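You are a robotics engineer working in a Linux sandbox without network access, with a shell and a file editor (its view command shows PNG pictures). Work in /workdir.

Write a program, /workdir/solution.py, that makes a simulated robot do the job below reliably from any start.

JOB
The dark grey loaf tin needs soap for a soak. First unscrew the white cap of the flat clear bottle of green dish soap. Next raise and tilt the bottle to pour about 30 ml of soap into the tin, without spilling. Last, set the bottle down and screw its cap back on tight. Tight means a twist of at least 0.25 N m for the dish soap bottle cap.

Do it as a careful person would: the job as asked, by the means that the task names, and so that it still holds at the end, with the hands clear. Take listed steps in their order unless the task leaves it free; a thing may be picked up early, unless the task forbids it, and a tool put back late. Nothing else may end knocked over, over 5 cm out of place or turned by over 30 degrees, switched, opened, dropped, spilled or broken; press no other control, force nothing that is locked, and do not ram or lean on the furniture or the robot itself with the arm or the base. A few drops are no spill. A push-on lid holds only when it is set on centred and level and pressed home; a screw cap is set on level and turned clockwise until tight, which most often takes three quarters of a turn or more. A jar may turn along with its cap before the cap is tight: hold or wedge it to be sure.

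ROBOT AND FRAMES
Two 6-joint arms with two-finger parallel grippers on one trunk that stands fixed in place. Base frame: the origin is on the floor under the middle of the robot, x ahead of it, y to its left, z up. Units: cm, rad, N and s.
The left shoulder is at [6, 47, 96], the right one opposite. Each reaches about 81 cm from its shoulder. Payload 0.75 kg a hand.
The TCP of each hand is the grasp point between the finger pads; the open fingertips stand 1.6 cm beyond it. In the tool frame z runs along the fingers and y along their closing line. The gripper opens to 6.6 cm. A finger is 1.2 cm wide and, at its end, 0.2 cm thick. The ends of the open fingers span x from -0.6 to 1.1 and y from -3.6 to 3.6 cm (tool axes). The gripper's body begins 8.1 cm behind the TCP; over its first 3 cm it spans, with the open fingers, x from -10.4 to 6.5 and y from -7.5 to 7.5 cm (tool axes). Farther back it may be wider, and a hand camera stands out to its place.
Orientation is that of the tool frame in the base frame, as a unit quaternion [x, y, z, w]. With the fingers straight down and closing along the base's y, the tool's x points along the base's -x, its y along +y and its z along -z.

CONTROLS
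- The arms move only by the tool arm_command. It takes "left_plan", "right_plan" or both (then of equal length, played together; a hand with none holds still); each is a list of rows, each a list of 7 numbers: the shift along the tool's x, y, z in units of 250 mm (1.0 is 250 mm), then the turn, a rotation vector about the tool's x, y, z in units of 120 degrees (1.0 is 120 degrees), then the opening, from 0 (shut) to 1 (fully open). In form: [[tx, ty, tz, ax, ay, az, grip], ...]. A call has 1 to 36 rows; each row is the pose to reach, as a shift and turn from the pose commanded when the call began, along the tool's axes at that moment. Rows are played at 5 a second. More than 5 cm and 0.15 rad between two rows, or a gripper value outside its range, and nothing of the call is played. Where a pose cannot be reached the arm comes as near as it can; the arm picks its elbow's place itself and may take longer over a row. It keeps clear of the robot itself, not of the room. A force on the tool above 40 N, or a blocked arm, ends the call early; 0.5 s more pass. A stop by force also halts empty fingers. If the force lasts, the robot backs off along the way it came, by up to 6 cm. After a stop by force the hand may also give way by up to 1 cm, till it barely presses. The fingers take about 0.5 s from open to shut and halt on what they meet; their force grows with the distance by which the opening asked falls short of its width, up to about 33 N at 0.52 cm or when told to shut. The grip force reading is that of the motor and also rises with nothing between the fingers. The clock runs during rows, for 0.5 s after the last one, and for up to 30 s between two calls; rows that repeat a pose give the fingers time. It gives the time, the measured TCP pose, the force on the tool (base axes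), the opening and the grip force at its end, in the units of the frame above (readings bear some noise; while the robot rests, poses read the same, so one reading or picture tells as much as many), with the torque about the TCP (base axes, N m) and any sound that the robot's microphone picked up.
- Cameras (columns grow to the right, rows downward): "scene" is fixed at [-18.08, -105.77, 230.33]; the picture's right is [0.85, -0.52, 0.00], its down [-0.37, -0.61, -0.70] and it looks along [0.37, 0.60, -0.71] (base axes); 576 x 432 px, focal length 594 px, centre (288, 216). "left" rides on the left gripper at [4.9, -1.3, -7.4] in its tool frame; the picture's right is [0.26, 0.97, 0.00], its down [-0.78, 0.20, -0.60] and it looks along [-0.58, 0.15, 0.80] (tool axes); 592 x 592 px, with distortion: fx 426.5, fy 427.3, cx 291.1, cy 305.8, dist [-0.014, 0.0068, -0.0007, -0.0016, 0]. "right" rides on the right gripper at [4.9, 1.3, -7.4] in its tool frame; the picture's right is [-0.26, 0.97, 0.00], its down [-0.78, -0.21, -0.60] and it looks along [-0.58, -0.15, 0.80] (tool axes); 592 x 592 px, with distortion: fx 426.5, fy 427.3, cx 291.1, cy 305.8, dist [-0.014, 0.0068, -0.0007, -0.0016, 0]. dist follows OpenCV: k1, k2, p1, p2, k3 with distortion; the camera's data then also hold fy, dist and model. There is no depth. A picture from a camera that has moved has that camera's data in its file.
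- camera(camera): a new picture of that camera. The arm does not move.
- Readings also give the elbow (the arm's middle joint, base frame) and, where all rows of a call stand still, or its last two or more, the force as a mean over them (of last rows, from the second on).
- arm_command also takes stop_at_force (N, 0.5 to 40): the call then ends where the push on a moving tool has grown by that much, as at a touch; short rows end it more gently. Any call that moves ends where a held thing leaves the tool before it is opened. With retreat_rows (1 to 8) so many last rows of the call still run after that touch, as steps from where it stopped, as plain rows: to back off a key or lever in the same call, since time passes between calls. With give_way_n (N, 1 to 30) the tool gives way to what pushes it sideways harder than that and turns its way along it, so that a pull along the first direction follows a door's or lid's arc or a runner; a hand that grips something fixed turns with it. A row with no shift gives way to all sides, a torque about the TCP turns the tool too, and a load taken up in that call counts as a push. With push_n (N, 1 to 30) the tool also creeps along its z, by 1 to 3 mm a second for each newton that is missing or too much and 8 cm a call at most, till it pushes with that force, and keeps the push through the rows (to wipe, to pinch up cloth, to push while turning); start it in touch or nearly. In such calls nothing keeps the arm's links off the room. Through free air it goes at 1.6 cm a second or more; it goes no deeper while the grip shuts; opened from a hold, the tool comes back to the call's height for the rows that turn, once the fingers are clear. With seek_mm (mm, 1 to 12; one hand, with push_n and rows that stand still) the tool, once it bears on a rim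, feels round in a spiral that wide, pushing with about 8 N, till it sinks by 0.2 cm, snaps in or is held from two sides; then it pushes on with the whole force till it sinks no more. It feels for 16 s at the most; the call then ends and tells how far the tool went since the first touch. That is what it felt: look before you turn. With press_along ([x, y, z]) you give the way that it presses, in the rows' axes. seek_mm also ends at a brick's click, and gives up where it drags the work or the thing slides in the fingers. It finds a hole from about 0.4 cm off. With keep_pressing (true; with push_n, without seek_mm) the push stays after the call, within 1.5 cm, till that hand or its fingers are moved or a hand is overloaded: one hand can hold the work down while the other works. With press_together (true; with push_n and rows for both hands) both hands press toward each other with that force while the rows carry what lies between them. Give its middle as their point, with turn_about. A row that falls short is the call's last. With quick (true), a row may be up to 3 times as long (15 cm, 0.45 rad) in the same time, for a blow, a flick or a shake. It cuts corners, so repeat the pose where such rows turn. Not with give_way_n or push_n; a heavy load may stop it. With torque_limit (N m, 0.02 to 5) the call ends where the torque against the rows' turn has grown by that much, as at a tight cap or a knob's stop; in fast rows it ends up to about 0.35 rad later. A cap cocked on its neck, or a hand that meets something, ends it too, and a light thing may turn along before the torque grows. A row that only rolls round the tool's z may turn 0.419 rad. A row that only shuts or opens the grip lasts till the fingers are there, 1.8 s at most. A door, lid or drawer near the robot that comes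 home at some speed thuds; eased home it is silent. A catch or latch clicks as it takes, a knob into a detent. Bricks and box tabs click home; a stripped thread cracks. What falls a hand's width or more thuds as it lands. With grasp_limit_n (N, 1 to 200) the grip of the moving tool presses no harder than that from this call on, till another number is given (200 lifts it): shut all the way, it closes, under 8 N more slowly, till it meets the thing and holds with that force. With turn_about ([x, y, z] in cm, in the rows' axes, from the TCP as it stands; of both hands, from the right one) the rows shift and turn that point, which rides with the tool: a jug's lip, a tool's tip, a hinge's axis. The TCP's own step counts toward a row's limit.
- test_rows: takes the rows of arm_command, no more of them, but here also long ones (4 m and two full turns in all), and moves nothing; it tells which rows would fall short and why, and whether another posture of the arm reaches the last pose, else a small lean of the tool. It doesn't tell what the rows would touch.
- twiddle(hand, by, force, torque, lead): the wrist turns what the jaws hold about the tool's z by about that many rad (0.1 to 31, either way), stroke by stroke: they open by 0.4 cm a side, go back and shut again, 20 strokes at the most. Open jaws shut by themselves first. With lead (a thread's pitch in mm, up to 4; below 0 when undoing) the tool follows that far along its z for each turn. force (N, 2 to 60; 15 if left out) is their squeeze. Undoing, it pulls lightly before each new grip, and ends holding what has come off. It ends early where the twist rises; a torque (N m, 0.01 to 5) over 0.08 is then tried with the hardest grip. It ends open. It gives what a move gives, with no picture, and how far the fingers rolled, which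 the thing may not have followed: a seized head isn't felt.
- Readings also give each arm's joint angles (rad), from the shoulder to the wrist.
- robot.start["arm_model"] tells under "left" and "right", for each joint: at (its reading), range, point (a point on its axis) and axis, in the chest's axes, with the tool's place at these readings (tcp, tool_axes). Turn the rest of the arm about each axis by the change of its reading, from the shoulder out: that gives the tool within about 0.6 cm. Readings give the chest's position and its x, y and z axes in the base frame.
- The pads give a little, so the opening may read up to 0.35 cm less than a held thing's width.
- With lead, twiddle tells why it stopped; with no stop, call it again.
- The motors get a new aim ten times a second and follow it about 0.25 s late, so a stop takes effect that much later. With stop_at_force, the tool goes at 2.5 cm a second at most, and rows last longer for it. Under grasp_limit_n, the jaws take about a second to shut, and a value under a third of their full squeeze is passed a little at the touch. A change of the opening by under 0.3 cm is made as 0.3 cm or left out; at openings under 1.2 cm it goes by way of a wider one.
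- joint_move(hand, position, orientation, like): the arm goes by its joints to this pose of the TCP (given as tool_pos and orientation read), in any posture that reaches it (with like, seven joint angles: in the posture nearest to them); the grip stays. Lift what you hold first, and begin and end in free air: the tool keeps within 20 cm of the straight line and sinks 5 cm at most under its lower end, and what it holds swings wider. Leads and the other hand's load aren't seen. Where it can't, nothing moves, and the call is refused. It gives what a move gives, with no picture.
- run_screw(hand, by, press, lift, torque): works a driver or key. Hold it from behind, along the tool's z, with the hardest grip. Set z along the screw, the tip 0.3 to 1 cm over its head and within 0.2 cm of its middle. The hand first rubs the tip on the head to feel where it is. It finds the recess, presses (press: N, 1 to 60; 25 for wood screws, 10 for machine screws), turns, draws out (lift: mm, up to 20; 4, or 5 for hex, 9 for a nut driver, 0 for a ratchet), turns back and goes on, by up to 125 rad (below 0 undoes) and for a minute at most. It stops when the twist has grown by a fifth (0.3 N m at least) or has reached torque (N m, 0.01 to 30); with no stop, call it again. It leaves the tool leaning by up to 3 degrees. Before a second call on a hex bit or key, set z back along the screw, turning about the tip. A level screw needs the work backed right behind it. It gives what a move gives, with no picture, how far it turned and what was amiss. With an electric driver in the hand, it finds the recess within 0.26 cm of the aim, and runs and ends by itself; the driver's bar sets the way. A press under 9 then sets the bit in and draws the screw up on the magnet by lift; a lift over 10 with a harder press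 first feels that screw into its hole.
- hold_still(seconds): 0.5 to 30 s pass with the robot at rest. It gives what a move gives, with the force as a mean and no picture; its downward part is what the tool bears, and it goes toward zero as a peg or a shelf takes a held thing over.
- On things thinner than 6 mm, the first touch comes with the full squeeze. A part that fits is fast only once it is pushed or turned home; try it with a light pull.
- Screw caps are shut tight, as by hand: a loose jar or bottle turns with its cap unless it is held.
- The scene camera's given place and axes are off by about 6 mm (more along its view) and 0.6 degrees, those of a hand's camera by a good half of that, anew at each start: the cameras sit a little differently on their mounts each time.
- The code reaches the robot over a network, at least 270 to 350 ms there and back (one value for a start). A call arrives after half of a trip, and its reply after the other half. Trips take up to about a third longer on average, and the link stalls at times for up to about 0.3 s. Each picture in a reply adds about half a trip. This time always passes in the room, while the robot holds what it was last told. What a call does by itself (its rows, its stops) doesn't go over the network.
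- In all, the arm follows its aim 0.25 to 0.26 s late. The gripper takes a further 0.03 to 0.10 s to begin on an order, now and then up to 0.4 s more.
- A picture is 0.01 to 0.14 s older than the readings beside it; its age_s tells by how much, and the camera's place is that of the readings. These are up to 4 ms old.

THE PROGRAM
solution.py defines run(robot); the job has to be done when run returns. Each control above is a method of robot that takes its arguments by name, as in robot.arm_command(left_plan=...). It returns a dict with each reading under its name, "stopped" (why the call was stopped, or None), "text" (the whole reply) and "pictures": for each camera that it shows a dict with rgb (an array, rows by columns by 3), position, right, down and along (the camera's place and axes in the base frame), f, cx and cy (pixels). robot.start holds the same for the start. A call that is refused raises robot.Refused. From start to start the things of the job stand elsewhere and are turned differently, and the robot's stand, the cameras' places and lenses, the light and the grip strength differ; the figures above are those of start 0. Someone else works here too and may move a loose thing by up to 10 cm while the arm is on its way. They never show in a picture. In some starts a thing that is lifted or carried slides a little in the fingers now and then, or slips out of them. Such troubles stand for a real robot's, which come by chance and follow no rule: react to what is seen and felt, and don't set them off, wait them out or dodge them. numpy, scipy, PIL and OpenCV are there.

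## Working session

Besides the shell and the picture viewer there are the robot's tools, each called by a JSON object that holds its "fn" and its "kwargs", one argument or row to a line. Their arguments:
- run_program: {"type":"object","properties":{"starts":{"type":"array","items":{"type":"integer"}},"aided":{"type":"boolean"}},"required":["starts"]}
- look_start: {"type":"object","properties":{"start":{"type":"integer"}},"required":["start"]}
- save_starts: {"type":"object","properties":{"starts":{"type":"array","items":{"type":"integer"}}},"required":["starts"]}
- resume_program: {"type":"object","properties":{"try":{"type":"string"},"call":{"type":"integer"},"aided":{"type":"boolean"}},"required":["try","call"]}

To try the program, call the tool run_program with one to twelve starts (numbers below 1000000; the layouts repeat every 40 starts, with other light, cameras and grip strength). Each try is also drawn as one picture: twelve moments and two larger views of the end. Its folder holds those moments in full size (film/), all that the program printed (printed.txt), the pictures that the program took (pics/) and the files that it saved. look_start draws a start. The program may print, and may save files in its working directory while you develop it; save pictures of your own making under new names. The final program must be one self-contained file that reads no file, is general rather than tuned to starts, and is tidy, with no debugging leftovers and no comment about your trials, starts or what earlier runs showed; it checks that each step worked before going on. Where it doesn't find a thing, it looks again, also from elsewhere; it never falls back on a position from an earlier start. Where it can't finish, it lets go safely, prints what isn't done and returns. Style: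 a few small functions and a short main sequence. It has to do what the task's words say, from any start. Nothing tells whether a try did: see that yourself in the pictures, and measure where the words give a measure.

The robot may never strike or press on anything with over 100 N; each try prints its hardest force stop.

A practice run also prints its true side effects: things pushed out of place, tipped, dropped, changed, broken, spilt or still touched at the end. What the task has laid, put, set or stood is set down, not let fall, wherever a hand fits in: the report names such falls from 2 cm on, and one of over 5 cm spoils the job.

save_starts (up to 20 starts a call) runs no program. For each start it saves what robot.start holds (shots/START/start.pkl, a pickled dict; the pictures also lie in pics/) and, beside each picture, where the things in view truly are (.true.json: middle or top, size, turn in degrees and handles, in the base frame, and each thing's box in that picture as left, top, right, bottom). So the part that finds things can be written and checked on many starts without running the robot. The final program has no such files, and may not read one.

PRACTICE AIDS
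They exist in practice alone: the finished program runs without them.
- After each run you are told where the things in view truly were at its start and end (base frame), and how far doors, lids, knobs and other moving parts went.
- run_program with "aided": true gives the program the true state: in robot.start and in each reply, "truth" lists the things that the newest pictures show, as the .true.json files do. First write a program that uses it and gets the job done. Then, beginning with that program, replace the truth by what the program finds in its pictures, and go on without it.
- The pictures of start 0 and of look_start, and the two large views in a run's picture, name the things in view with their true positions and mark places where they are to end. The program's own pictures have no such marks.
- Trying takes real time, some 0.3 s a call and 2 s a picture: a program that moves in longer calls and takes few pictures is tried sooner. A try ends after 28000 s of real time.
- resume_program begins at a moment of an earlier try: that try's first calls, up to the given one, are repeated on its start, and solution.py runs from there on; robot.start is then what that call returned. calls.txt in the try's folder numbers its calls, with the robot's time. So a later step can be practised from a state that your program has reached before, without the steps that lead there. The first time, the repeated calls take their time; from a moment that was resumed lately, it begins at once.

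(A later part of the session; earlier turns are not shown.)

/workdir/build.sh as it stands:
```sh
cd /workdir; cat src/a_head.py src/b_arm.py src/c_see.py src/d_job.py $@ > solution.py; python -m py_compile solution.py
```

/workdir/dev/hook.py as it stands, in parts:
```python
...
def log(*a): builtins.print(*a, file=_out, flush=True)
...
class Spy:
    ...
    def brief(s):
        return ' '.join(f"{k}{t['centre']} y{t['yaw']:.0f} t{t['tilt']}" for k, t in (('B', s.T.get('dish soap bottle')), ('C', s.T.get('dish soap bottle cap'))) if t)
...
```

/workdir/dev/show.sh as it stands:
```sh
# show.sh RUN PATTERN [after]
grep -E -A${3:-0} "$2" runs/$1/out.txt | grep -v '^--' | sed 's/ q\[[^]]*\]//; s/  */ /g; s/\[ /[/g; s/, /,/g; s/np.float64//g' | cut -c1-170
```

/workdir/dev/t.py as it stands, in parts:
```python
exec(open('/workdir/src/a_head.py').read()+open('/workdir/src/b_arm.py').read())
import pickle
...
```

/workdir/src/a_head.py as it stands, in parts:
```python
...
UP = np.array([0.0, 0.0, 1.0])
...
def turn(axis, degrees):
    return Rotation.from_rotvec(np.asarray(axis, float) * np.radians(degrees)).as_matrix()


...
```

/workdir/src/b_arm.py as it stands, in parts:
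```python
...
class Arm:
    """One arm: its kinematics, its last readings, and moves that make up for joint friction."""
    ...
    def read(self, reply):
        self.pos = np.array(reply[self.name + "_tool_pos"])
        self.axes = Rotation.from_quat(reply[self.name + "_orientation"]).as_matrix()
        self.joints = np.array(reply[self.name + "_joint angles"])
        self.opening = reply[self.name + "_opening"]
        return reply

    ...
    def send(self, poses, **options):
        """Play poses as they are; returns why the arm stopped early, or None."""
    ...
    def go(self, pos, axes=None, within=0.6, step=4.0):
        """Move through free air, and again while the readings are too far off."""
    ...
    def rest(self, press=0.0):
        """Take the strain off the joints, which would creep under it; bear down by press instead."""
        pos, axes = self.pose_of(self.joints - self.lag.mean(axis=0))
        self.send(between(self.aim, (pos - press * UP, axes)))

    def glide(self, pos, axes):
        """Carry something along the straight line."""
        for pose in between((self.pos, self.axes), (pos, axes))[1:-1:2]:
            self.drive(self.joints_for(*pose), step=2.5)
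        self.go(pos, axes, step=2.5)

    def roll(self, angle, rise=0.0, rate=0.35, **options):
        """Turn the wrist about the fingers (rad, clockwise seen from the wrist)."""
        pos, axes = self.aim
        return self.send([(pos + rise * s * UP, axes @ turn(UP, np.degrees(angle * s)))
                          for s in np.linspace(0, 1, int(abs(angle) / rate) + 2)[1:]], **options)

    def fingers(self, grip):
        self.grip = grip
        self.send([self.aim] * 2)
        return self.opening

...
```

{"fn": "resume_program", "kwargs": {
  "try": "013_start1",
  "call": 141,
  "aided": true
}}

```text
start 1: the program ran to its end; ended at 436 s after 52 calls; force stops 0; side effects: dish soap is still touched; dish soap/cap is still touched; picture: runs/015_start1/film.png
truly, at the start (base frame, cm): dish soap bottle middle [48.3, -7.8, 100.7], turned 42.0 degrees; loaf tin middle [53.1, 14.1, 93.5], turned -82.0 degrees; porridge bowl middle [60.5, 43.5, 93.4], turned -90.0 degrees; dish brush middle [32.0, 80.0, 92.0], turned -90.0 degrees; used fork middle [60.0, 56.0, 91.1], turned -6.0 degrees; dish soap bottle cap middle [48.3, -7.8, 110.8], turned 42.0 degrees; greasy spoon middle [60.0, 61.0, 90.9], turned 3.0 degrees; mug of coffee middle [59.0, 71.5, 94.7], turned -120.0 degrees
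truly, at the end (base frame, cm): dish soap bottle middle [34.9, 21.1, 100.7], turned 66.0 degrees; loaf tin middle [53.1, 14.1, 93.5], turned -81.0 degrees; dish soap bottle cap middle [34.4, 20.9, 115.0], turned 180.0 degrees; top drawer middle [47.5, 18.4, 77.4], slid to 0.0 (shut 0.0, open 42.0); porridge bowl middle [60.5, 43.5, 93.4], turned -90.0 degrees; used mug middle [71.0, 6.5, 94.7], turned -140.0 degrees; second drawer middle [47.4, 18.4, 60.9], slid to 0.0 (shut 0.0, open 42.0)
truly, parts that move: top drawer slides from 0 (shut) to 420 (open) mm: 0 at the start, 0 to 0 on the way, 0 at the end; second drawer slides from 0 (shut) to 420 (open) mm: 0 at the start, 0 to 0 on the way, 0 at the end
```

```bash
cd /workdir; R=$(ls runs | tail -1); sh dev/show.sh $R "TAP|goal|Error|rest|Refused|went|push|sync" | head -60
```

```text
1 360s r sync [34.13 21.13 99.7 ] o3.86 F[1. 3. 7.] Mz-0.04 B[34.8,21.2,100.7] y66 t0 C[32.8,23.6,113.9] y-180 t1 
8 369s r rest [34.22 21. 100.06] o3.86 F[3. 6. 2.] Mz0.08 B[35.0,21.0,101.0] y66 t1 C[32.9,23.6,113.9] y-180 t1 
9 370s l sync [32.7 23.06 114.94] o2.9 F[-13. 10. -14.] Mz-0.01 B[34.9,21.0,100.9] y66 t1 C[32.7,23.7,114.3] y-180 t0 
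goal [34.81 20.37 111.67]
TAP (0,0) [-0.04 -0.02 2.08] [0.04 -0.06 1.63] B[34.9,21.0,100.8] y66 t1 C[34.9,20.9,112.6] y-180 t1 [11.58,-11.21,8.15]
16 380s l sync [34.39 20.69 116.25] o2.9 F[-11. 12. -16.] Mz0.03 B[34.9,21.0,100.8] y66 t1 C[34.5,21.3,115.5] y-180 t2 
TAP (0.15,0) [0.17 -0.02 1.95] [0.17 0.03 1.29] B[34.9,21.0,100.7] y66 t1 C[35.0,21.0,112.3] y-180 t1 [14.8,-14.56,13.08]
20 386s l sync [34.56 20.78 115.81] o2.9 F[-14. 12. -16.] Mz0.02 B[34.9,21.1,100.7] y66 t1 C[34.6,21.4,115.1] y-180 t2 
TAP (0.3,0) [0.21 0.04 2.1 ] [0.31 -0.05 1.59] B[34.9,21.1,100.7] y66 t1 C[35.2,20.9,112.6] y-180 t1 [12.77,-11.52,9.61]
26 395s l sync [34.66 20.74 116.34] o2.88 F[-13. 12. -16.] Mz-0.05 B[34.9,21.1,100.7] y66 t1 C[34.7,21.3,115.6] y-180 t2 
TAP (-0.15,0) [-0.14 -0.04 1.86] [-0.17 -0.03 1.29] B[34.9,21.1,100.7] y66 t1 C[34.7,20.9,112.3] y-180 t1 [15.11,-13.88,13.26]
30 402s l sync [34.28 20.7 115.73] o2.88 F[-13. 12. -15.] Mz0.06 B[34.9,21.1,100.7] y66 t1 C[34.3,21.3,115.0] y-180 t2 
TAP (-0.3,0) [-0.25 0.04 1.98] [-0.27 0.02 1.28] B[34.9,21.1,100.7] y66 t1 C[34.6,21.0,112.3] y-180 t1 [15.35,-13.39,12.8]
34 408s l sync [34.16 20.77 115.81] o2.88 F[-13. 13. -15.] Mz-0.05 B[34.9,21.1,100.7] y66 t0 C[34.2,21.4,115.1] y-180 t2 
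TAP (0,0.15) [0.07 0.16 1.96] [0.04 0.23 1.28] B[34.9,21.1,100.7] y66 t0 C[34.9,21.2,112.2] y-180 t0 [14.58,-14.28,12.57]
39 416s l sync [34.45 20.96 115.69] o2.88 F[-13. 10. -15.] Mz0.05 B[34.9,21.1,100.7] y66 t0 C[34.5,21.5,115.0] y-180 t1 
TAP (0,0.3) [0.06 0.39 1.93] [0.15 0.32 1.27] B[34.9,21.1,100.7] y66 t0 C[35.0,21.3,112.3] y-180 t0 [5.12,-5.56,12.96]
44 423s l sync [34.88 20.74 114.55] o2.88 F[-13. 12. -16.] Mz-0.05 B[34.9,21.1,100.7] y66 t0 C[34.9,21.3,113.9] y-180 t1 
TAP (0,-0.15) [-0.03 -0.2 2.11] [0. -0.2 1.29] B[34.9,21.1,100.7] y66 t0 C[34.9,20.7,112.3] y180 t1 [15.09,-13.99,12.88]
48 429s l sync [34.37 20.56 115.77] o2.88 F[-11. 12. -15.] Mz-0.03 B[34.9,21.1,100.7] y66 t0 C[34.5,21.1,115.1] y180 t1 
TAP (0,-0.3) [0.04 -0.42 2. ] [0.05 -0.46 1.29] B[34.9,21.1,100.7] y66 t0 C[34.9,20.5,112.2] y180 t0 [15.58,-13.59,13.07]
52 435s l sync [34.39 20.34 115.63] o2.88 F[-12. 12. -16.] Mz0.0 B[34.9,21.1,100.7] y66 t0 C[34.5,20.9,114.9] y180 t1 
```

```bash
cd /workdir && python - <<'E'
p='/workdir/src/b_arm.py'; s=open(p).read()
s=s.replace('''    def glide(self,''','''    def bear_down(self, poses, **options):
        """Play poses while the tool creeps along its fingers to keep a light push."""
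        height = self.pos[2]
        stopped = self.send(poses, push_n=2, **options)
        if not stopped:
            self.aim = (self.aim[0] + (self.pos[2] - height) * UP, self.aim[1])
        return stopped

    def glide(self,''')
open(p,'w').write(s)
E
cat > dev/e12.py <<'E'
def sync(arm, pos, axes):
    arm.read(arm.robot.joint_move(hand=arm.name, position=list(map(float, pos)), orientation=list(map(float, Rotation.from_matrix(axes).as_quat())), like=list(map(float, arm.joints)))); arm.aim = (np.array(pos), axes)
def stir(arm, radius, spin):
    pos, axes = arm.aim; wrist = pos - arm.HAND * axes[:, 2]; poses = []
    for t in np.linspace(0, 2 * np.pi, 11):
        r = turn([np.cos(t), np.sin(t), 0], np.degrees(radius / arm.HAND)) @ axes @ turn(UP, spin * np.sin(2 * t))
        poses.append((wrist + arm.HAND * r[:, 2], r))
    return arm.bear_down(poses + [(pos, axes)])
def run(robot):
    T = robot.T; left, right = Arm(robot, 'left'), Arm(robot, 'right'); right.grip = left.grip = 0
    p, R = right.pos - .7 * UP, right.axes
    sync(right, p + .3 * UP, R); right.fingers(1); right.go(p - .15 * UP, R, .3); right.fingers(0); right.rest(0.8)
    axes = left.axes; sync(left, left.pos + .8 * UP, axes)
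    left.go(left.pos - .3 * UP, axes)
    goal = left.pos + (np.array(T['dish soap bottle']['centre']) + [0, 0, 10.1]) - T['dish soap bottle cap']['centre']; log('goal', goal)
    for d in [(.25, 0), (0, -.3), (-.35, .3)]:
        for way in ('stir', 'spin', 'seek'):
            left.go(goal + [*d, 2.7], axes, 0.6); left.go(goal + [*d, 1.9], axes, 0.2, step=1)
            keep = left.aim
            left.bear_down([left.aim] * 8); log('TAP', way, d, left.pos - goal, robot.brief())
            if way == 'seek':
                s = left.bear_down([left.aim] * 2, seek_mm=5); log('TAP   ', left.pos - goal, robot.brief(), s)
            else:
                for r in (.25, .45, .65, .85):
                    s = stir(left, r, 6.5 if way == 'spin' else 0); log('TAP   ', r, left.pos - goal, robot.brief(), s)
                    if left.pos[2] - goal[2] < .6: break
            left.send([(left.aim[0] + k * UP, left.aim[1]) for k in (1, 2, 3)])
            sync(left, keep[0] + 1.5 * UP, keep[1])
E
sh build.sh dev/e12.py dev/hook.py
```

```text
(no output)
```

{"fn": "resume_program", "kwargs": {
  "try": "013_start1",
  "call": 141,
  "aided": true
}}

```text
start 1: the program ran to its end; ended at 540 s after 75 calls; force stops 0; side effects: dish soap is still touched; dish soap/cap is still touched; picture: runs/016_start1/film.png
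truly, at the start (base frame, cm): dish soap bottle middle [48.3, -7.8, 100.7], turned 42.0 degrees; loaf tin middle [53.1, 14.1, 93.5], turned -82.0 degrees; porridge bowl middle [60.5, 43.5, 93.4], turned -90.0 degrees; dish brush middle [32.0, 80.0, 92.0], turned -90.0 degrees; used fork middle [60.0, 56.0, 91.1], turned -6.0 degrees; dish soap bottle cap middle [48.3, -7.8, 110.8], turned 42.0 degrees; greasy spoon middle [60.0, 61.0, 90.9], turned 3.0 degrees; mug of coffee middle [59.0, 71.5, 94.7], turned -120.0 degrees
truly, at the end (base frame, cm): dish soap bottle middle [34.1, 21.4, 103.6], turned 66.0 degrees; loaf tin middle [53.1, 14.1, 93.5], turned -81.0 degrees; dish soap bottle cap middle [34.1, 21.6, 114.0], turned 176.0 degrees; top drawer middle [47.5, 18.4, 77.4], slid to 0.0 (shut 0.0, open 42.0); porridge bowl middle [60.5, 43.5, 93.4], turned -90.0 degrees; used mug middle [71.0, 6.5, 94.7], turned -140.0 degrees; second drawer middle [47.4, 18.4, 60.9], slid to 0.0 (shut 0.0, open 42.0)
truly, parts that move: top drawer slides from 0 (shut) to 420 (open) mm: 0 at the start, 0 to 0 on the way, 0 at the end; second drawer slides from 0 (shut) to 420 (open) mm: 0 at the start, 0 to 0 on the way, 0 at the end
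```

```bash
cd /workdir; R=$(ls runs | tail -1); sh dev/show.sh $R "TAP|goal|Error|rest|Refused|went" | head -70; grep -o "the left tool went.*" runs/$R/out.txt
```

```text
7 368s r rest [34.22 21.22 99.51] o3.91 F[3. 3. 2.] Mz0.0 B[34.8,21.1,100.9] y66 t1 C[32.8,23.6,113.9] y-180 t1 
goal [34.71 20.5 111.63]
TAP stir (0.25,0) [0.04 0.22 1.31] B[34.7,21.1,100.7] y66 t1 C[34.8,21.3,112.3] y-180 t0
TAP 0.25 [0.04 0.34 1.34] B[34.7,21.1,100.7] y66 t0 C[34.8,21.4,112.3] y-180 t1 None
TAP 0.45 [-0.1 0.28 0.51] B[34.7,21.2,100.7] y66 t1 C[34.7,21.4,111.4] y180 t1 None
TAP spin (0.25,0) [0.18 -0.06 1.37] B[34.7,21.2,100.7] y66 t1 C[35.0,21.0,112.3] y180 t1
TAP 0.25 [-0.02 -0.01 1.36] B[34.7,21.1,100.7] y66 t0 C[34.8,21.1,112.3] y180 t2 None
TAP 0.45 [-0.01 0.2 1.3 ] B[34.8,21.1,100.7] y66 t0 C[34.8,21.3,112.3] y-180 t2 None
TAP 0.65 [-0.16 0.2 1.24] B[34.8,21.1,100.7] y66 t1 C[34.6,21.3,112.1] y180 t2 None
TAP 0.85 [0.08 0.23 0.26] B[34.9,21.1,100.7] y66 t1 C[34.9,21.3,111.1] y-180 t1 None
TAP seek (0.25,0) [0.48 -0.06 0.95] B[35.1,21.0,101.4] y66 t1 C[35.3,21.0,111.9] y180 t1
33 433s l bear_down [35.02 20.09 111.87] o2.88 F[16. -3. 21.] Mz-0.13 B[35.1,20.9,100.7] y66 t1 C[35.1,20.7,111.1] y-180 t1 the left tool went since the first touch: [-0.
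TAP [0.31 -0.41 0.24] B[35.1,20.9,100.7] y66 t1 C[35.1,20.7,111.1] y-180 t1 None
TAP stir (0,-0.3) [0.18 -0.35 1.21] B[34.9,21.0,101.7] y66 t2 C[34.9,20.7,112.1] y179 t1
TAP 0.25 [0.3 -0.51 0.3 ] B[35.1,20.9,100.8] y66 t2 C[35.1,20.6,111.2] y179 t2 None
TAP spin (0,-0.3) [-0.13 -0.14 1.41] B[34.6,21.1,101.8] y66 t1 C[34.6,20.9,112.2] y179 t1
TAP 0.25 [-0.24 -0.17 0.5 ] B[34.6,21.2,100.9] y66 t1 C[34.5,20.9,111.3] y179 t1 None
TAP seek (0,-0.3) [0.04 -0.13 1.44] B[34.7,21.1,101.9] y66 t1 C[34.8,21.0,112.3] y179 t1
53 486s l bear_down [35.07 20.28 111.9 ] o2.88 F[-7. 8. 8.] Mz-0.08 B[34.9,21.0,100.7] y66 t2 C[35.1,20.8,111.1] y179 t1 the left tool went since the first touch: [0.37,-
TAP [0.36 -0.22 0.27] B[34.9,21.0,100.7] y66 t2 C[35.1,20.8,111.1] y179 t1 None
TAP stir (-0.35,0.3) [-0.42 0.34 1.53] B[34.3,21.3,102.0] y66 t1 C[34.4,21.5,112.4] y178 t1
TAP 0.25 [-0.43 0.42 0.56] B[34.4,21.3,101.0] y66 t1 C[34.3,21.5,111.4] y177 t1 None
TAP spin (-0.35,0.3) [-0.4 0.43 1.35] B[34.5,21.3,101.8] y66 t1 C[34.4,21.5,112.2] y177 t1
TAP 0.25 [-0.46 0.43 0.49] B[34.4,21.3,100.9] y66 t1 C[34.3,21.5,111.3] y178 t1 None
TAP seek (-0.35,0.3) [-0.48 0.42 1.37] B[34.4,21.3,101.8] y66 t1 C[34.3,21.5,112.2] y177 t1
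73 538s l bear_down [34.36 20.9 111.91] o2.87 F[-10. 4. 5.] Mz-0.01 B[34.4,21.3,100.7] y66 t1 C[34.4,21.5,111.1] y176 t1 the left tool went since the first touch: [0.13,-
TAP [-0.35 0.4 0.28] B[34.4,21.3,100.7] y66 t1 C[34.4,21.5,111.1] y176 t1 None
the left tool went since the first touch: [-0.26, -0.29, -0.05]
the left tool went since the first touch: [0.37, -0.17, -0.1]
the left tool went since the first touch: [0.13, -0.07, -0.14]
```

```bash
cd /workdir && python - <<'E'
s=open('dev/e12.py').read()
s=s[:s.index("    axes = left.axes;")]+'''    axes = left.axes @ turn(UP, 30); sync(left, left.pos + .8 * UP, axes)
    left.go(left.pos - .3 * UP, axes)
    goal = left.pos + (np.array(T['dish soap bottle']['centre']) + [0, .15, 10.1]) - T['dish soap bottle cap']['centre']; log('goal', goal)
    for d in [(.3, 0), (0, -.35), (-.35, .35), (-.4, -.4)]:
        for way in ('stir', 'seek'):
            left.go(goal + [*d, 1.9], axes, 0.2, step=1)
            keep = left.aim
            left.bear_down([left.aim] * 8); log('TAP', way, d, left.pos - goal, robot.brief())
            if way == 'seek':
                s = left.bear_down([left.aim] * 2, seek_mm=6); log('TAP   ', left.pos - goal, robot.brief(), s)
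            else:
                for r in (.25, .4, .55, .7, .85, 1.0):
                    s = stir(left, r, 0); log('TAP   ', r, left.pos - goal, robot.brief(), s)
                    if left.pos[2] - goal[2] < .7: break
            left.roll(-.5)
            left.send([(left.aim[0] + k * UP, left.aim[1]) for k in (1, 2, 3)])
            sync(left, keep[0] + 1.8 * UP, keep[1])
'''
open('dev/e13.py','w').write(s)
E
sh build.sh dev/e13.py dev/hook.py
```

```text
(no output)
```

{"fn": "resume_program", "kwargs": {
  "try": "013_start1",
  "call": 141,
  "aided": true
}}

```text
start 1: the program ran to its end; ended at 589 s after 79 calls; force stops 0; side effects: dish soap is still touched; picture: runs/017_start1/film.png
truly, at the start (base frame, cm): dish soap bottle middle [48.3, -7.8, 100.7], turned 42.0 degrees; loaf tin middle [53.1, 14.1, 93.5], turned -82.0 degrees; porridge bowl middle [60.5, 43.5, 93.4], turned -90.0 degrees; dish brush middle [32.0, 80.0, 92.0], turned -90.0 degrees; used fork middle [60.0, 56.0, 91.1], turned -6.0 degrees; dish soap bottle cap middle [48.3, -7.8, 110.8], turned 42.0 degrees; greasy spoon middle [60.0, 61.0, 90.9], turned 3.0 degrees; mug of coffee middle [59.0, 71.5, 94.7], turned -120.0 degrees
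truly, at the end (base frame, cm): dish soap bottle middle [34.7, 21.2, 100.7], turned 66.0 degrees; loaf tin middle [53.1, 14.1, 93.5], turned -81.0 degrees; top drawer middle [47.5, 18.4, 77.4], slid to 0.0 (shut 0.0, open 42.0); porridge bowl middle [60.5, 43.5, 93.4], turned -90.0 degrees; used mug middle [71.0, 6.5, 94.7], turned -140.0 degrees; second drawer middle [47.4, 18.4, 60.9], slid to 0.0 (shut 0.0, open 42.0)
truly, parts that move: top drawer slides from 0 (shut) to 420 (open) mm: 0 at the start, 0 to 0 on the way, 0 at the end; second drawer slides from 0 (shut) to 420 (open) mm: 0 at the start, 0 to 0 on the way, 0 at the end
```

```bash
cd /workdir; R=$(ls runs | tail -1); sh dev/show.sh $R "TAP|goal|Error|Refused" | head -70; grep -o "the left tool went.*" runs/$R/out.txt
```

```text
goal [34.59 20.64 111.58]
TAP stir (0.3,0) [0.51 -0.08 1.48] B[34.8,21.1,100.7] y66 t1 C[35.3,21.2,112.4] y150 t1
TAP 0.25 [0.45 0.15 1.47] B[34.8,21.1,100.7] y66 t0 C[35.3,21.4,112.3] y150 t2 None
TAP 0.4 [0.31 0.2 1.46] B[34.8,21.1,100.7] y66 t0 C[35.1,21.4,112.3] y150 t3 None
TAP 0.55 [0.17 0.32 1.42] B[34.8,21.1,100.7] y66 t0 C[35.0,21.6,112.3] y150 t3 None
TAP 0.7 [0.15 0.28 1.42] B[34.9,21.0,100.7] y66 t0 C[35.0,21.5,112.3] y150 t3 None
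TAP 0.85 [0.2 0.26 0.8 ] B[34.9,21.1,100.8] y66 t2 C[35.0,21.5,111.7] y150 t3 None
TAP 1.0 [0.25 0.19 0.27] B[35.2,21.0,100.8] y66 t3 C[35.1,21.5,111.2] y147 t3 None
TAP seek (0.3,0) [0.29 -0.02 1.44] B[34.7,21.2,100.8] y66 t2 C[35.1,21.6,112.4] y126 t1
TAP [0.43 0.01 1.37] B[34.8,21.1,100.7] y66 t0 C[35.2,21.6,112.3] y129 t1 None
TAP stir (0,-0.35) [0.25 -0.61 1.39] B[34.8,21.1,100.7] y66 t1 C[35.0,21.0,112.3] y126 t1
TAP 0.25 [0.22 -0.63 1.34] B[34.8,21.1,100.7] y66 t0 C[35.0,21.0,112.3] y126 t1 None
TAP 0.4 [0.1 -0.49 1.29] B[34.8,21.1,100.7] y66 t1 C[34.9,21.1,112.2] y126 t1 None
TAP 0.55 [0.06 -0.5 1.29] B[34.8,21.1,100.7] y66 t1 C[34.8,21.2,112.2] y126 t1 None
TAP 0.7 [0.16 -0.56 1.31] B[34.8,21.1,100.7] y66 t1 C[35.0,21.1,112.2] y126 t1 None
TAP 0.85 [0.39 -0.42 0.23] B[35.2,21.0,100.7] y66 t2 C[35.2,21.3,111.2] y127 t2 None
TAP seek (0,-0.35) [-0.05 -0.22 1.46] B[34.5,21.2,100.8] y67 t2 C[34.8,22.2,112.3] y100 t2
TAP [-0.5 -1.24 1.34] B[34.7,21.1,100.7] y66 t1 C[34.3,21.2,112.2] y99 t3 None
TAP stir (-0.35,0.35) [-0.34 0.4 1.46] B[34.5,21.1,100.8] y67 t3 C[34.5,22.9,112.4] y100 t1
TAP 0.25 [-0.33 0.56 1.46] B[34.5,21.1,100.8] y67 t2 C[34.5,23.0,112.3] y100 t2 None
TAP 0.4 [-0.32 0.77 1.43] B[34.5,21.2,100.7] y67 t1 C[34.5,23.2,112.3] y100 t2 None
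TAP 0.55 [-0.52 0.64 1.39] B[34.6,21.2,100.7] y67 t1 C[34.3,23.1,112.3] y100 t2 None
TAP 0.7 [-0.48 0.54 1.44] B[34.4,21.3,100.7] y67 t2 C[34.3,23.0,112.3] y100 t2 None
TAP 0.85 [-0.6 0.85 1.44] B[34.4,21.3,100.7] y66 t2 C[34.2,23.3,112.3] y100 t2 None
TAP 1.0 [-0.62 0.6 1.43] B[34.5,21.3,100.7] y66 t2 C[34.2,23.1,112.3] y100 t3 None
TAP seek (-0.35,0.35) [-0.26 0.18 1.39] B[34.6,21.2,100.7] y66 t1 C[34.5,22.7,112.3] y100 t1
TAP [-0.82 0.09 1.4 ] B[34.4,21.2,100.7] y66 t2 C[34.0,22.7,112.3] y101 t1 None
TAP stir (-0.4,-0.4) [-0.48 -0.43 1.39] B[34.5,21.2,100.7] y66 t2 C[34.3,22.2,112.3] y100 t1
TAP 0.25 [-0.52 -0.43 1.38] B[34.5,21.2,100.7] y66 t1 C[34.3,22.1,112.3] y100 t2 None
TAP 0.4 [-0.78 -0.47 1.42] B[34.4,21.3,100.7] y66 t2 C[34.1,22.1,112.3] y100 t2 None
TAP 0.55 [-0.63 -0.48 1.49] B[34.9,21.1,100.8] y66 t2 C[38.9,39.7,91.7] y-157 t74 stopped in row 12 (left hand): the held thing left the tool; the commanded pose is now t
TAP 0.7 [-0.64 -0.63 1.45] B[34.9,21.1,100.7] y66 t1 C[38.9,39.7,91.7] y-157 t74 None
TAP 0.85 [-0.54 -0.68 1.08] B[34.3,21.4,100.8] y66 t3 C[38.9,39.7,91.7] y-157 t74 None
TAP 1.0 [-0.38 -0.59 0.48] B[34.2,21.5,100.8] y66 t4 C[38.9,39.7,91.7] y-157 t74 None
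TAP seek (-0.4,-0.4) [-0.36 -0.59 1.53] B[34.5,21.4,100.8] y66 t3 C[38.9,39.7,91.7] y-157 t74
TAP [-0.02 -0.69 1.36] B[34.7,21.1,100.7] y66 t0 C[38.9,39.7,91.7] y-157 t74 None
the left tool went since the first touch: [0.12, 0.04, -0.09]
the left tool went since the first touch: [-0.47, -1.02, -0.11]
the left tool went since the first touch: [-0.53, -0.07, 0.04]
the left tool went since the first touch: [0.34, -0.1, -0.17]
```

```bash
cd /workdir && grep -v TAP runs/017_start1/out.txt | sed -n '14,42p' | sed 's/  */ /g; s/\[ /[/g; s/, /,/g; s/bear_down/bd/' | cut -c1-165
```

```text
13 378s l bd [35.1 20.56 113.06] o2.9 q[0.74 0.12 1.18 0. 1.8 2.27] F[16. -14. 12.] Mz0.03 B[34.8,21.1,100.7] y66 t1 C[35.3,21.2,112.4] y150 t1 
14 381s l bd<stir [35.04 20.79 113.05] o2.9 q[0.73 0.1 1.21 0. 1.77 2.27] F[8. -8. 8.] Mz-0.01 B[34.8,21.1,100.7] y66 t0 C[35.3,21.4,112.3] y150 t2 
15 384s l bd<stir [34.9 20.84 113.04] o2.9 q[0.74 0.09 1.22 0. 1.76 2.27] F[-3. 1. -1.] Mz-0.01 B[34.8,21.1,100.7] y66 t0 C[35.1,21.4,112.3] y150 t3 
16 387s l bd<stir [34.76 20.96 113. ] o2.88 q[0.73 0.08 1.24 0. 1.75 2.27] F[3. -1. 8.] Mz-0.03 B[34.8,21.1,100.7] y66 t0 C[35.0,21.6,112.3] y150 t3 
17 390s l bd<stir [34.74 20.92 113. ] o2.9 q[0.74 0.08 1.24 0. 1.75 2.27] F[6. -6. 19.] Mz-0.06 B[34.9,21.0,100.7] y66 t0 C[35.0,21.5,112.3] y150 t3 
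18 394s l bd<stir [34.79 20.9 112.38] o2.88 q[0.74 0.08 1.26 -0. 1.73 2.27] F[3. -3. 8.] Mz-0.02 B[34.9,21.1,100.8] y66 t2 C[35.0,21.5,111.7] y150 t3 
19 397s l bd<stir [34.84 20.83 111.85] o2.87 q[0.74 0.08 1.28 -0. 1.71 2.27] F[7. -8. 19.] Mz-0.02 B[35.2,21.0,100.8] y66 t3 C[35.1,21.5,111.2] y147 t3 
20 398s l roll [34.76 20.68 111.87] o2.79 q[0.74 0.07 1.29 0.01 1.71 2.72] F[3. -4. 8.] Mz-0.59 B[35.0,21.1,100.8] y66 t3 C[34.7,21.6,111.2] y152 t3 
21 400s l [34.69 20.9 114.29] o2.79 q[0.73 0.1 1.17 0.01 1.81 2.76] F[-13. 10. -15.] Mz-0.09 B[34.7,21.2,101.0] y66 t2 C[34.6,21.8,113.6] y154 t3 
22 401s l sync [34.6 21.07 116.65] o2.79 q[0.73 0.12 1.05 0.01 1.9 2.28] F[-14. 12. -16.] Mz0.05 B[34.7,21.2,101.0] y66 t2 C[34.8,22.1,116.0] y127 t2 
23 403s l go [34.94 20.68 113.46] o2.79 q[0.73 0.13 1.16 0.01 1.83 2.27] F[3. -1. 7.] Mz-0.04 B[34.7,21.2,100.9] y66 t2 C[35.1,21.7,112.8] y126 t1 
24 406s l bd [34.88 20.62 113.02] o2.79 q[0.74 0.13 1.18 0.01 1.81 2.27] F[-8. 6. -5.] Mz-0.03 B[34.7,21.2,100.8] y66 t2 C[35.1,21.6,112.4] y126 t1 
25 424s l bd [35.02 20.65 112.95] o2.79 q[0.74 0.12 1.18 0. 1.8 2.31] F[2. 6. 11.] Mz-0.17 B[34.8,21.1,100.7] y66 t0 C[35.2,21.6,112.3] y129 t1 the left tool went si
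26 425s l roll [35.01 20.64 112.96] o2.79 q[0.74 0.12 1.18 -0.01 1.8 2.81] F[7. 2. 19.] Mz-0.1 B[34.9,21.0,100.7] y66 t0 C[34.9,21.5,112.3] y157 t1 
27 427s l [34.77 20.1 115.04] o2.79 q[0.75 0.17 1.04 0. 1.91 2.82] F[-14. 14. -16.] Mz0.05 B[34.8,21.1,100.7] y66 t1 C[34.6,21.0,114.4] y157 t1 
28 428s l sync [35.06 20.33 114.47] o2.79 q[0.74 0.17 1.06 0.01 1.9 2.27] F[10. -10. 12.] Mz0.04 B[34.8,21.1,100.7] y66 t1 C[35.3,21.4,113.9] y126 t1 
29 430s l go [34.45 20.42 113.66] o2.79 q[0.75 0.12 1.16 0.01 1.83 2.28] F[15. -13. 12.] Mz-0.07 B[34.8,21.1,100.7] y66 t1 C[34.7,21.4,113.0] y126 t1 
30 431s l go [34.62 20.23 113.33] o2.79 q[0.75 0.13 1.16 0.01 1.82 2.28] F[-9. 10. -7.] Mz-0.04 B[34.8,21.1,100.7] y66 t1 C[34.8,21.2,112.7] y126 t1 
31 433s l bd [34.84 20.03 112.97] o2.79 q[0.75 0.13 1.18 0.01 1.8 2.28] F[12. -11. 22.] Mz-0.02 B[34.8,21.1,100.7] y66 t1 C[35.0,21.0,112.3] y126 t1 
32 437s l bd<stir [34.81 20.01 112.92] o2.79 q[0.75 0.13 1.18 0. 1.8 2.28] F[3. -2. 10.] Mz0.0 B[34.8,21.1,100.7] y66 t0 C[35.0,21.0,112.3] y126 t1 
33 440s l bd<stir [34.69 20.15 112.87] o2.79 q[0.75 0.12 1.19 -0. 1.8 2.28] F[-7. 6. -1.] Mz0.06 B[34.8,21.1,100.7] y66 t1 C[34.9,21.1,112.2] y126 t1 
34 443s l bd<stir [34.65 20.14 112.87] o2.79 q[0.75 0.12 1.19 0. 1.79 2.28] F[-2. 1. 9.] Mz0.06 B[34.8,21.1,100.7] y66 t1 C[34.8,21.2,112.2] y126 t1 
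35 446s l bd<stir [34.75 20.08 112.89] o2.79 q[0.75 0.12 1.19 0. 1.79 2.28] F[9. -7. 23.] Mz-0.03 B[34.8,21.1,100.7] y66 t1 C[35.0,21.1,112.2] y126 t1 
36 450s l bd<stir [34.98 20.22 111.81] o2.76 q[0.75 0.12 1.23 -0.01 1.76 2.27] F[12. -9. 21.] Mz-0.02 B[35.2,21.0,100.7] y66 t2 C[35.2,21.3,111.2] y127 t2 
37 452s l roll [34.83 19.96 111.86] o2.32 q[0.75 0.12 1.23 0. 1.75 2.76] F[6. -4. 14.] Mz-0.36 B[34.8,21.1,100.8] y66 t3 C[34.4,21.5,111.2] y127 t3 
38 453s l [34.7 19.99 114.17] o2.32 q[0.75 0.15 1.11 0.01 1.85 2.78] F[-13. 13. -15.] Mz-0.04 B[34.5,21.2,101.1] y67 t1 C[34.2,21.6,113.5] y128 t2 
39 454s l sync [34.67 20. 115.02] o2.32 q[0.75 0.16 1.06 0.01 1.89 2.29] F[-11. 12. -15.] Mz-0.02 B[34.5,21.2,101.0] y67 t1 C[34.9,21.8,114.3] y100 t2 
40 456s l go [34.57 20.37 113.55] o2.31 q[0.75 0.13 1.16 0.01 1.83 2.28] F[13. -14. 11.] Mz0.04 B[34.5,21.2,101.0] y67 t1 C[34.8,22.1,112.9] y100 t2 
41 458s l bd [34.54 20.42 113.04] o2.31 q[0.75 0.12 1.19 0.01 1.8 2.28] F[14. -14. 14.] Mz0.07 B[34.5,21.2,100.8] y67 t2 C[34.8,22.2,112.3] y100 t2 
```

```bash
cd /workdir && cat src/a_head.py && cat src/b_arm.py
```

```text
"""Pour about 30 ml of dish soap into the loaf tin and close the bottle again.

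The right hand carries, holds and tilts the bottle; the left hand works the cap and watches.
Lengths are in cm; angles are in degrees, except for joints and turns of the cap (rad).
"""
import cv2
import numpy as np
from scipy import ndimage, optimize
from scipy.spatial.transform import Rotation

UP = np.array([0.0, 0.0, 1.0])
COUNTER = 90.0                       # height of the worktop
CAP_RADIUS, CAP_HEIGHT, CAP_TOP = 1.5, 1.8, 21.7
MOUTH_HEIGHT, GRIP_HEIGHT = 21.3, 10.0
SOAP = 30.0                          # ml
FILM = 0.3                           # depth of a puddle of soap
TIN_SIZE = (25.0, 13.0, 7.0)


class Failed(Exception):
    """A step didn't work and can't be tried again."""


class Slipped(Failed):
    """A hand has lost what it held."""


def turn(axis, degrees):
    return Rotation.from_rotvec(np.asarray(axis, float) * np.radians(degrees)).as_matrix()


def ahead(heading):
    return turn(UP, heading)[:, 0]


def attitude(heading, pitch, roll=0.0):
    """Tool axes with the fingers along heading, pitch below level; at roll 0 the camera is underneath."""
    return turn(UP, heading) @ turn([0, 1, 0], 90 + pitch) @ turn(UP, roll)


def wrap(angle, period):
    return (angle + period / 2) % period - period / 2


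# ---------------------------------------------------------------- arms

class Arm:
    """One arm: its kinematics, its last readings, and moves that make up for joint friction."""
    UPPER, FORE, HAND, CRANK = 30.59, 29.99, 19.97, 0.196

    def __init__(self, robot, name):
        self.robot, self.name = robot, name
        self.side = 1 if name == "right" else -1
        self.shoulder = np.array([6.0, -47.0 * self.side, 96.0])
        self.lag = np.radians([[-0.15, 0.1, 0, -0.1, 0, -0.2, 0], [0.2, 2.2, 0, 1.0, 0, 0.4, 0]])
        self.way = np.zeros(7, int)          # row of self.lag that holds for each joint
        self.grip = 1.0
        self.read(robot.start)
        self.aim = (self.pos, self.axes)

    def read(self, reply):
        self.pos = np.array(reply[self.name + "_tool_pos"])
        self.axes = Rotation.from_quat(reply[self.name + "_orientation"]).as_matrix()
        self.joints = np.array(reply[self.name + "_joint angles"])
        self.opening = reply[self.name + "_opening"]
        return reply

    def facing(self, point):
        return np.degrees(np.arctan2(point[1] - self.shoulder[1], point[0] - self.shoulder[0]))

    def stretch(self, pos, axes):
        """Distance of the wrist from the shoulder as a share of the most there is."""
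        return np.linalg.norm(pos - self.HAND * axes[:, 2] - self.shoulder) / (self.UPPER + self.FORE)

    def pose_of(self, q):
        pan, upper, fore = self.side * q[0], q[1] + self.CRANK, q[1] + q[3]
        axes = (Rotation.from_euler("ZY", [pan, fore])
                * Rotation.from_euler("ZYZ", [self.side * q[4], q[5], self.side * q[6]])).as_matrix()
        out = self.UPPER * np.sin(upper) + self.FORE * np.sin(fore)
        high = self.UPPER * np.cos(upper) + self.FORE * np.cos(fore)
        return self.shoulder + [out * np.cos(pan), out * np.sin(pan), high] + self.HAND * axes[:, 2], axes

    def joints_for(self, pos, axes):
        if self.stretch(pos, axes) > 0.999:
            raise Failed(f"the {self.name} arm can't reach {np.round(pos)}")
        wrist = pos - self.HAND * axes[:, 2] - self.shoulder
        a, b, d = self.UPPER, self.FORE, np.linalg.norm(wrist)
        pan, lean = np.arctan2(wrist[1], wrist[0]), np.arccos(wrist[2] / d)
        upper = lean - np.arccos((a * a + d * d - b * b) / (2 * a * d)) - self.CRANK
        fore = lean + np.arccos((b * b + d * d - a * a) / (2 * b * d))
        m = Rotation.from_euler("ZY", [pan, fore]).as_matrix().T @ axes
        twist, bend = np.arctan2(m[1, 2], m[0, 2]), np.arccos(np.clip(m[2, 2], -1, 1))
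        roll = np.arctan2(m[1, 0] - m[0, 1], m[0, 0] + m[1, 1]) - twist
        options = [np.array([self.side * pan, upper, 0, fore - upper, self.side * wrap(twist + flip, 2 * np.pi),
                             sign * bend, self.side * wrap(roll - flip, 2 * np.pi)])
                   for flip, sign in ((0, 1), (np.pi, -1))]
        return min(options, key=lambda q: abs(q[4] - self.joints[4]) + 1.5 * (q[5] * self.joints[5] < 0))

    def send(self, poses, **options):
        """Play poses as they are; returns why the arm stopped early, or None."""
        while poses:
            (pos, axes), rows = self.aim, []
            for p, r in poses[:36]:
                spin = Rotation.from_matrix(axes.T @ r).as_rotvec(degrees=True)
                if np.linalg.norm(spin) > 170:
                    break
                rows.append([*(axes.T @ (p - pos) / 25), *spin / 120, self.grip])
            reply = self.read(self.robot.arm_command(**{self.name + "_plan": np.array(rows).tolist()}, **options))
            if reply["stopped"]:
                self.aim = (self.pos, self.axes)
                return reply["stopped"]
            self.aim, poses = poses[len(rows) - 1], poses[len(rows):]
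        return None

    def drive(self, goal, step=4.0):
        """Go by the joints, asking for as much more as friction will hold each of them back."""
        self.way = np.where(np.abs(goal - self.joints) > 0.0015, goal < self.joints, self.way)
        first, end = np.array([self.joints, goal]) - self.lag[self.way, range(7)]
        length = np.linalg.norm(self.pose_of(end)[0] - self.pose_of(first)[0])
        count = int(1.6 * max(length / step, np.abs(end - first).max() / 0.13)) + 2
        poses = [self.aim]
        for share in 0.5 - 0.5 * np.cos(np.linspace(0, np.pi, count + 1)[1:]):
            poses += between(poses[-1], self.pose_of(first + share * (end - first)))
        stopped = self.send(poses[1:])
        if stopped:
            raise (Slipped if "left the tool" in stopped else Failed)(f"the {self.name} arm was stopped: {stopped}")
        return end

    def go(self, pos, axes=None, within=0.6, step=4.0):
        """Move through free air, and again while the readings are too far off."""
        goal = self.joints_for(np.asarray(pos, float), self.axes if axes is None else axes)
        for _ in range(4):
            for_real = np.abs(goal - self.joints) > 0.0015
            asked = self.drive(goal, step)
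            for j in (0, 1, 3, 5):
                if for_real[j]:
                    self.lag[self.way[j], j] = np.clip(self.joints[j] - asked[j], -0.1, 0.1)
            if np.linalg.norm(self.pos - self.pose_of(goal)[0]) < within:
                break

    def rest(self, press=0.0):
        """Take the strain off the joints, which would creep under it; bear down by press instead."""
        pos, axes = self.pose_of(self.joints - self.lag.mean(axis=0))
        self.send(between(self.aim, (pos - press * UP, axes)))

    def bear_down(self, poses, **options):
        """Play poses while the tool creeps along its fingers to keep a light push."""
        height = self.pos[2]
        stopped = self.send(poses, push_n=2, **options)
        if not stopped:
            self.aim = (self.aim[0] + (self.pos[2] - height) * UP, self.aim[1])
        return stopped

    def glide(self, pos, axes):
        """Carry something along the straight line."""
        for pose in between((self.pos, self.axes), (pos, axes))[1:-1:2]:
            self.drive(self.joints_for(*pose), step=2.5)
        self.go(pos, axes, step=2.5)

    def roll(self, angle, rise=0.0, rate=0.35, **options):
        """Turn the wrist about the fingers (rad, clockwise seen from the wrist)."""
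        pos, axes = self.aim
        return self.send([(pos + rise * s * UP, axes @ turn(UP, np.degrees(angle * s)))
                          for s in np.linspace(0, 1, int(abs(angle) / rate) + 2)[1:]], **options)

    def fingers(self, grip):
        self.grip = grip
        self.send([self.aim] * 2)
        return self.opening

    def lower(self, pos, axes, most):
        """Sink from pos in small steps until the tool, or what it holds, bears on something."""
        for drop in np.arange(0.35, most, 0.35):
            height = self.pos[2]
            self.drive(self.joints_for(pos - drop * UP, axes))
            if height - self.pos[2] < 0.12 and self.pos[2] - (pos[2] - drop) > 0.5:
                return True
        return False

    def look(self):
        return View(self.robot.camera(camera=self.name)["pictures"][self.name], self)


def between(start, end):
    """Poses on the straight way to end, each within a row's reach of the one before."""
    shift, spin = end[0] - start[0], Rotation.from_matrix(end[1] @ start[1].T)
    count = int(max(np.linalg.norm(shift) / 4.8, spin.magnitude() / 0.145)) + 1
    return [(start[0] + shift * s, (spin ** s).as_matrix() @ start[1]) for s in np.arange(1, count + 1) / count]
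```

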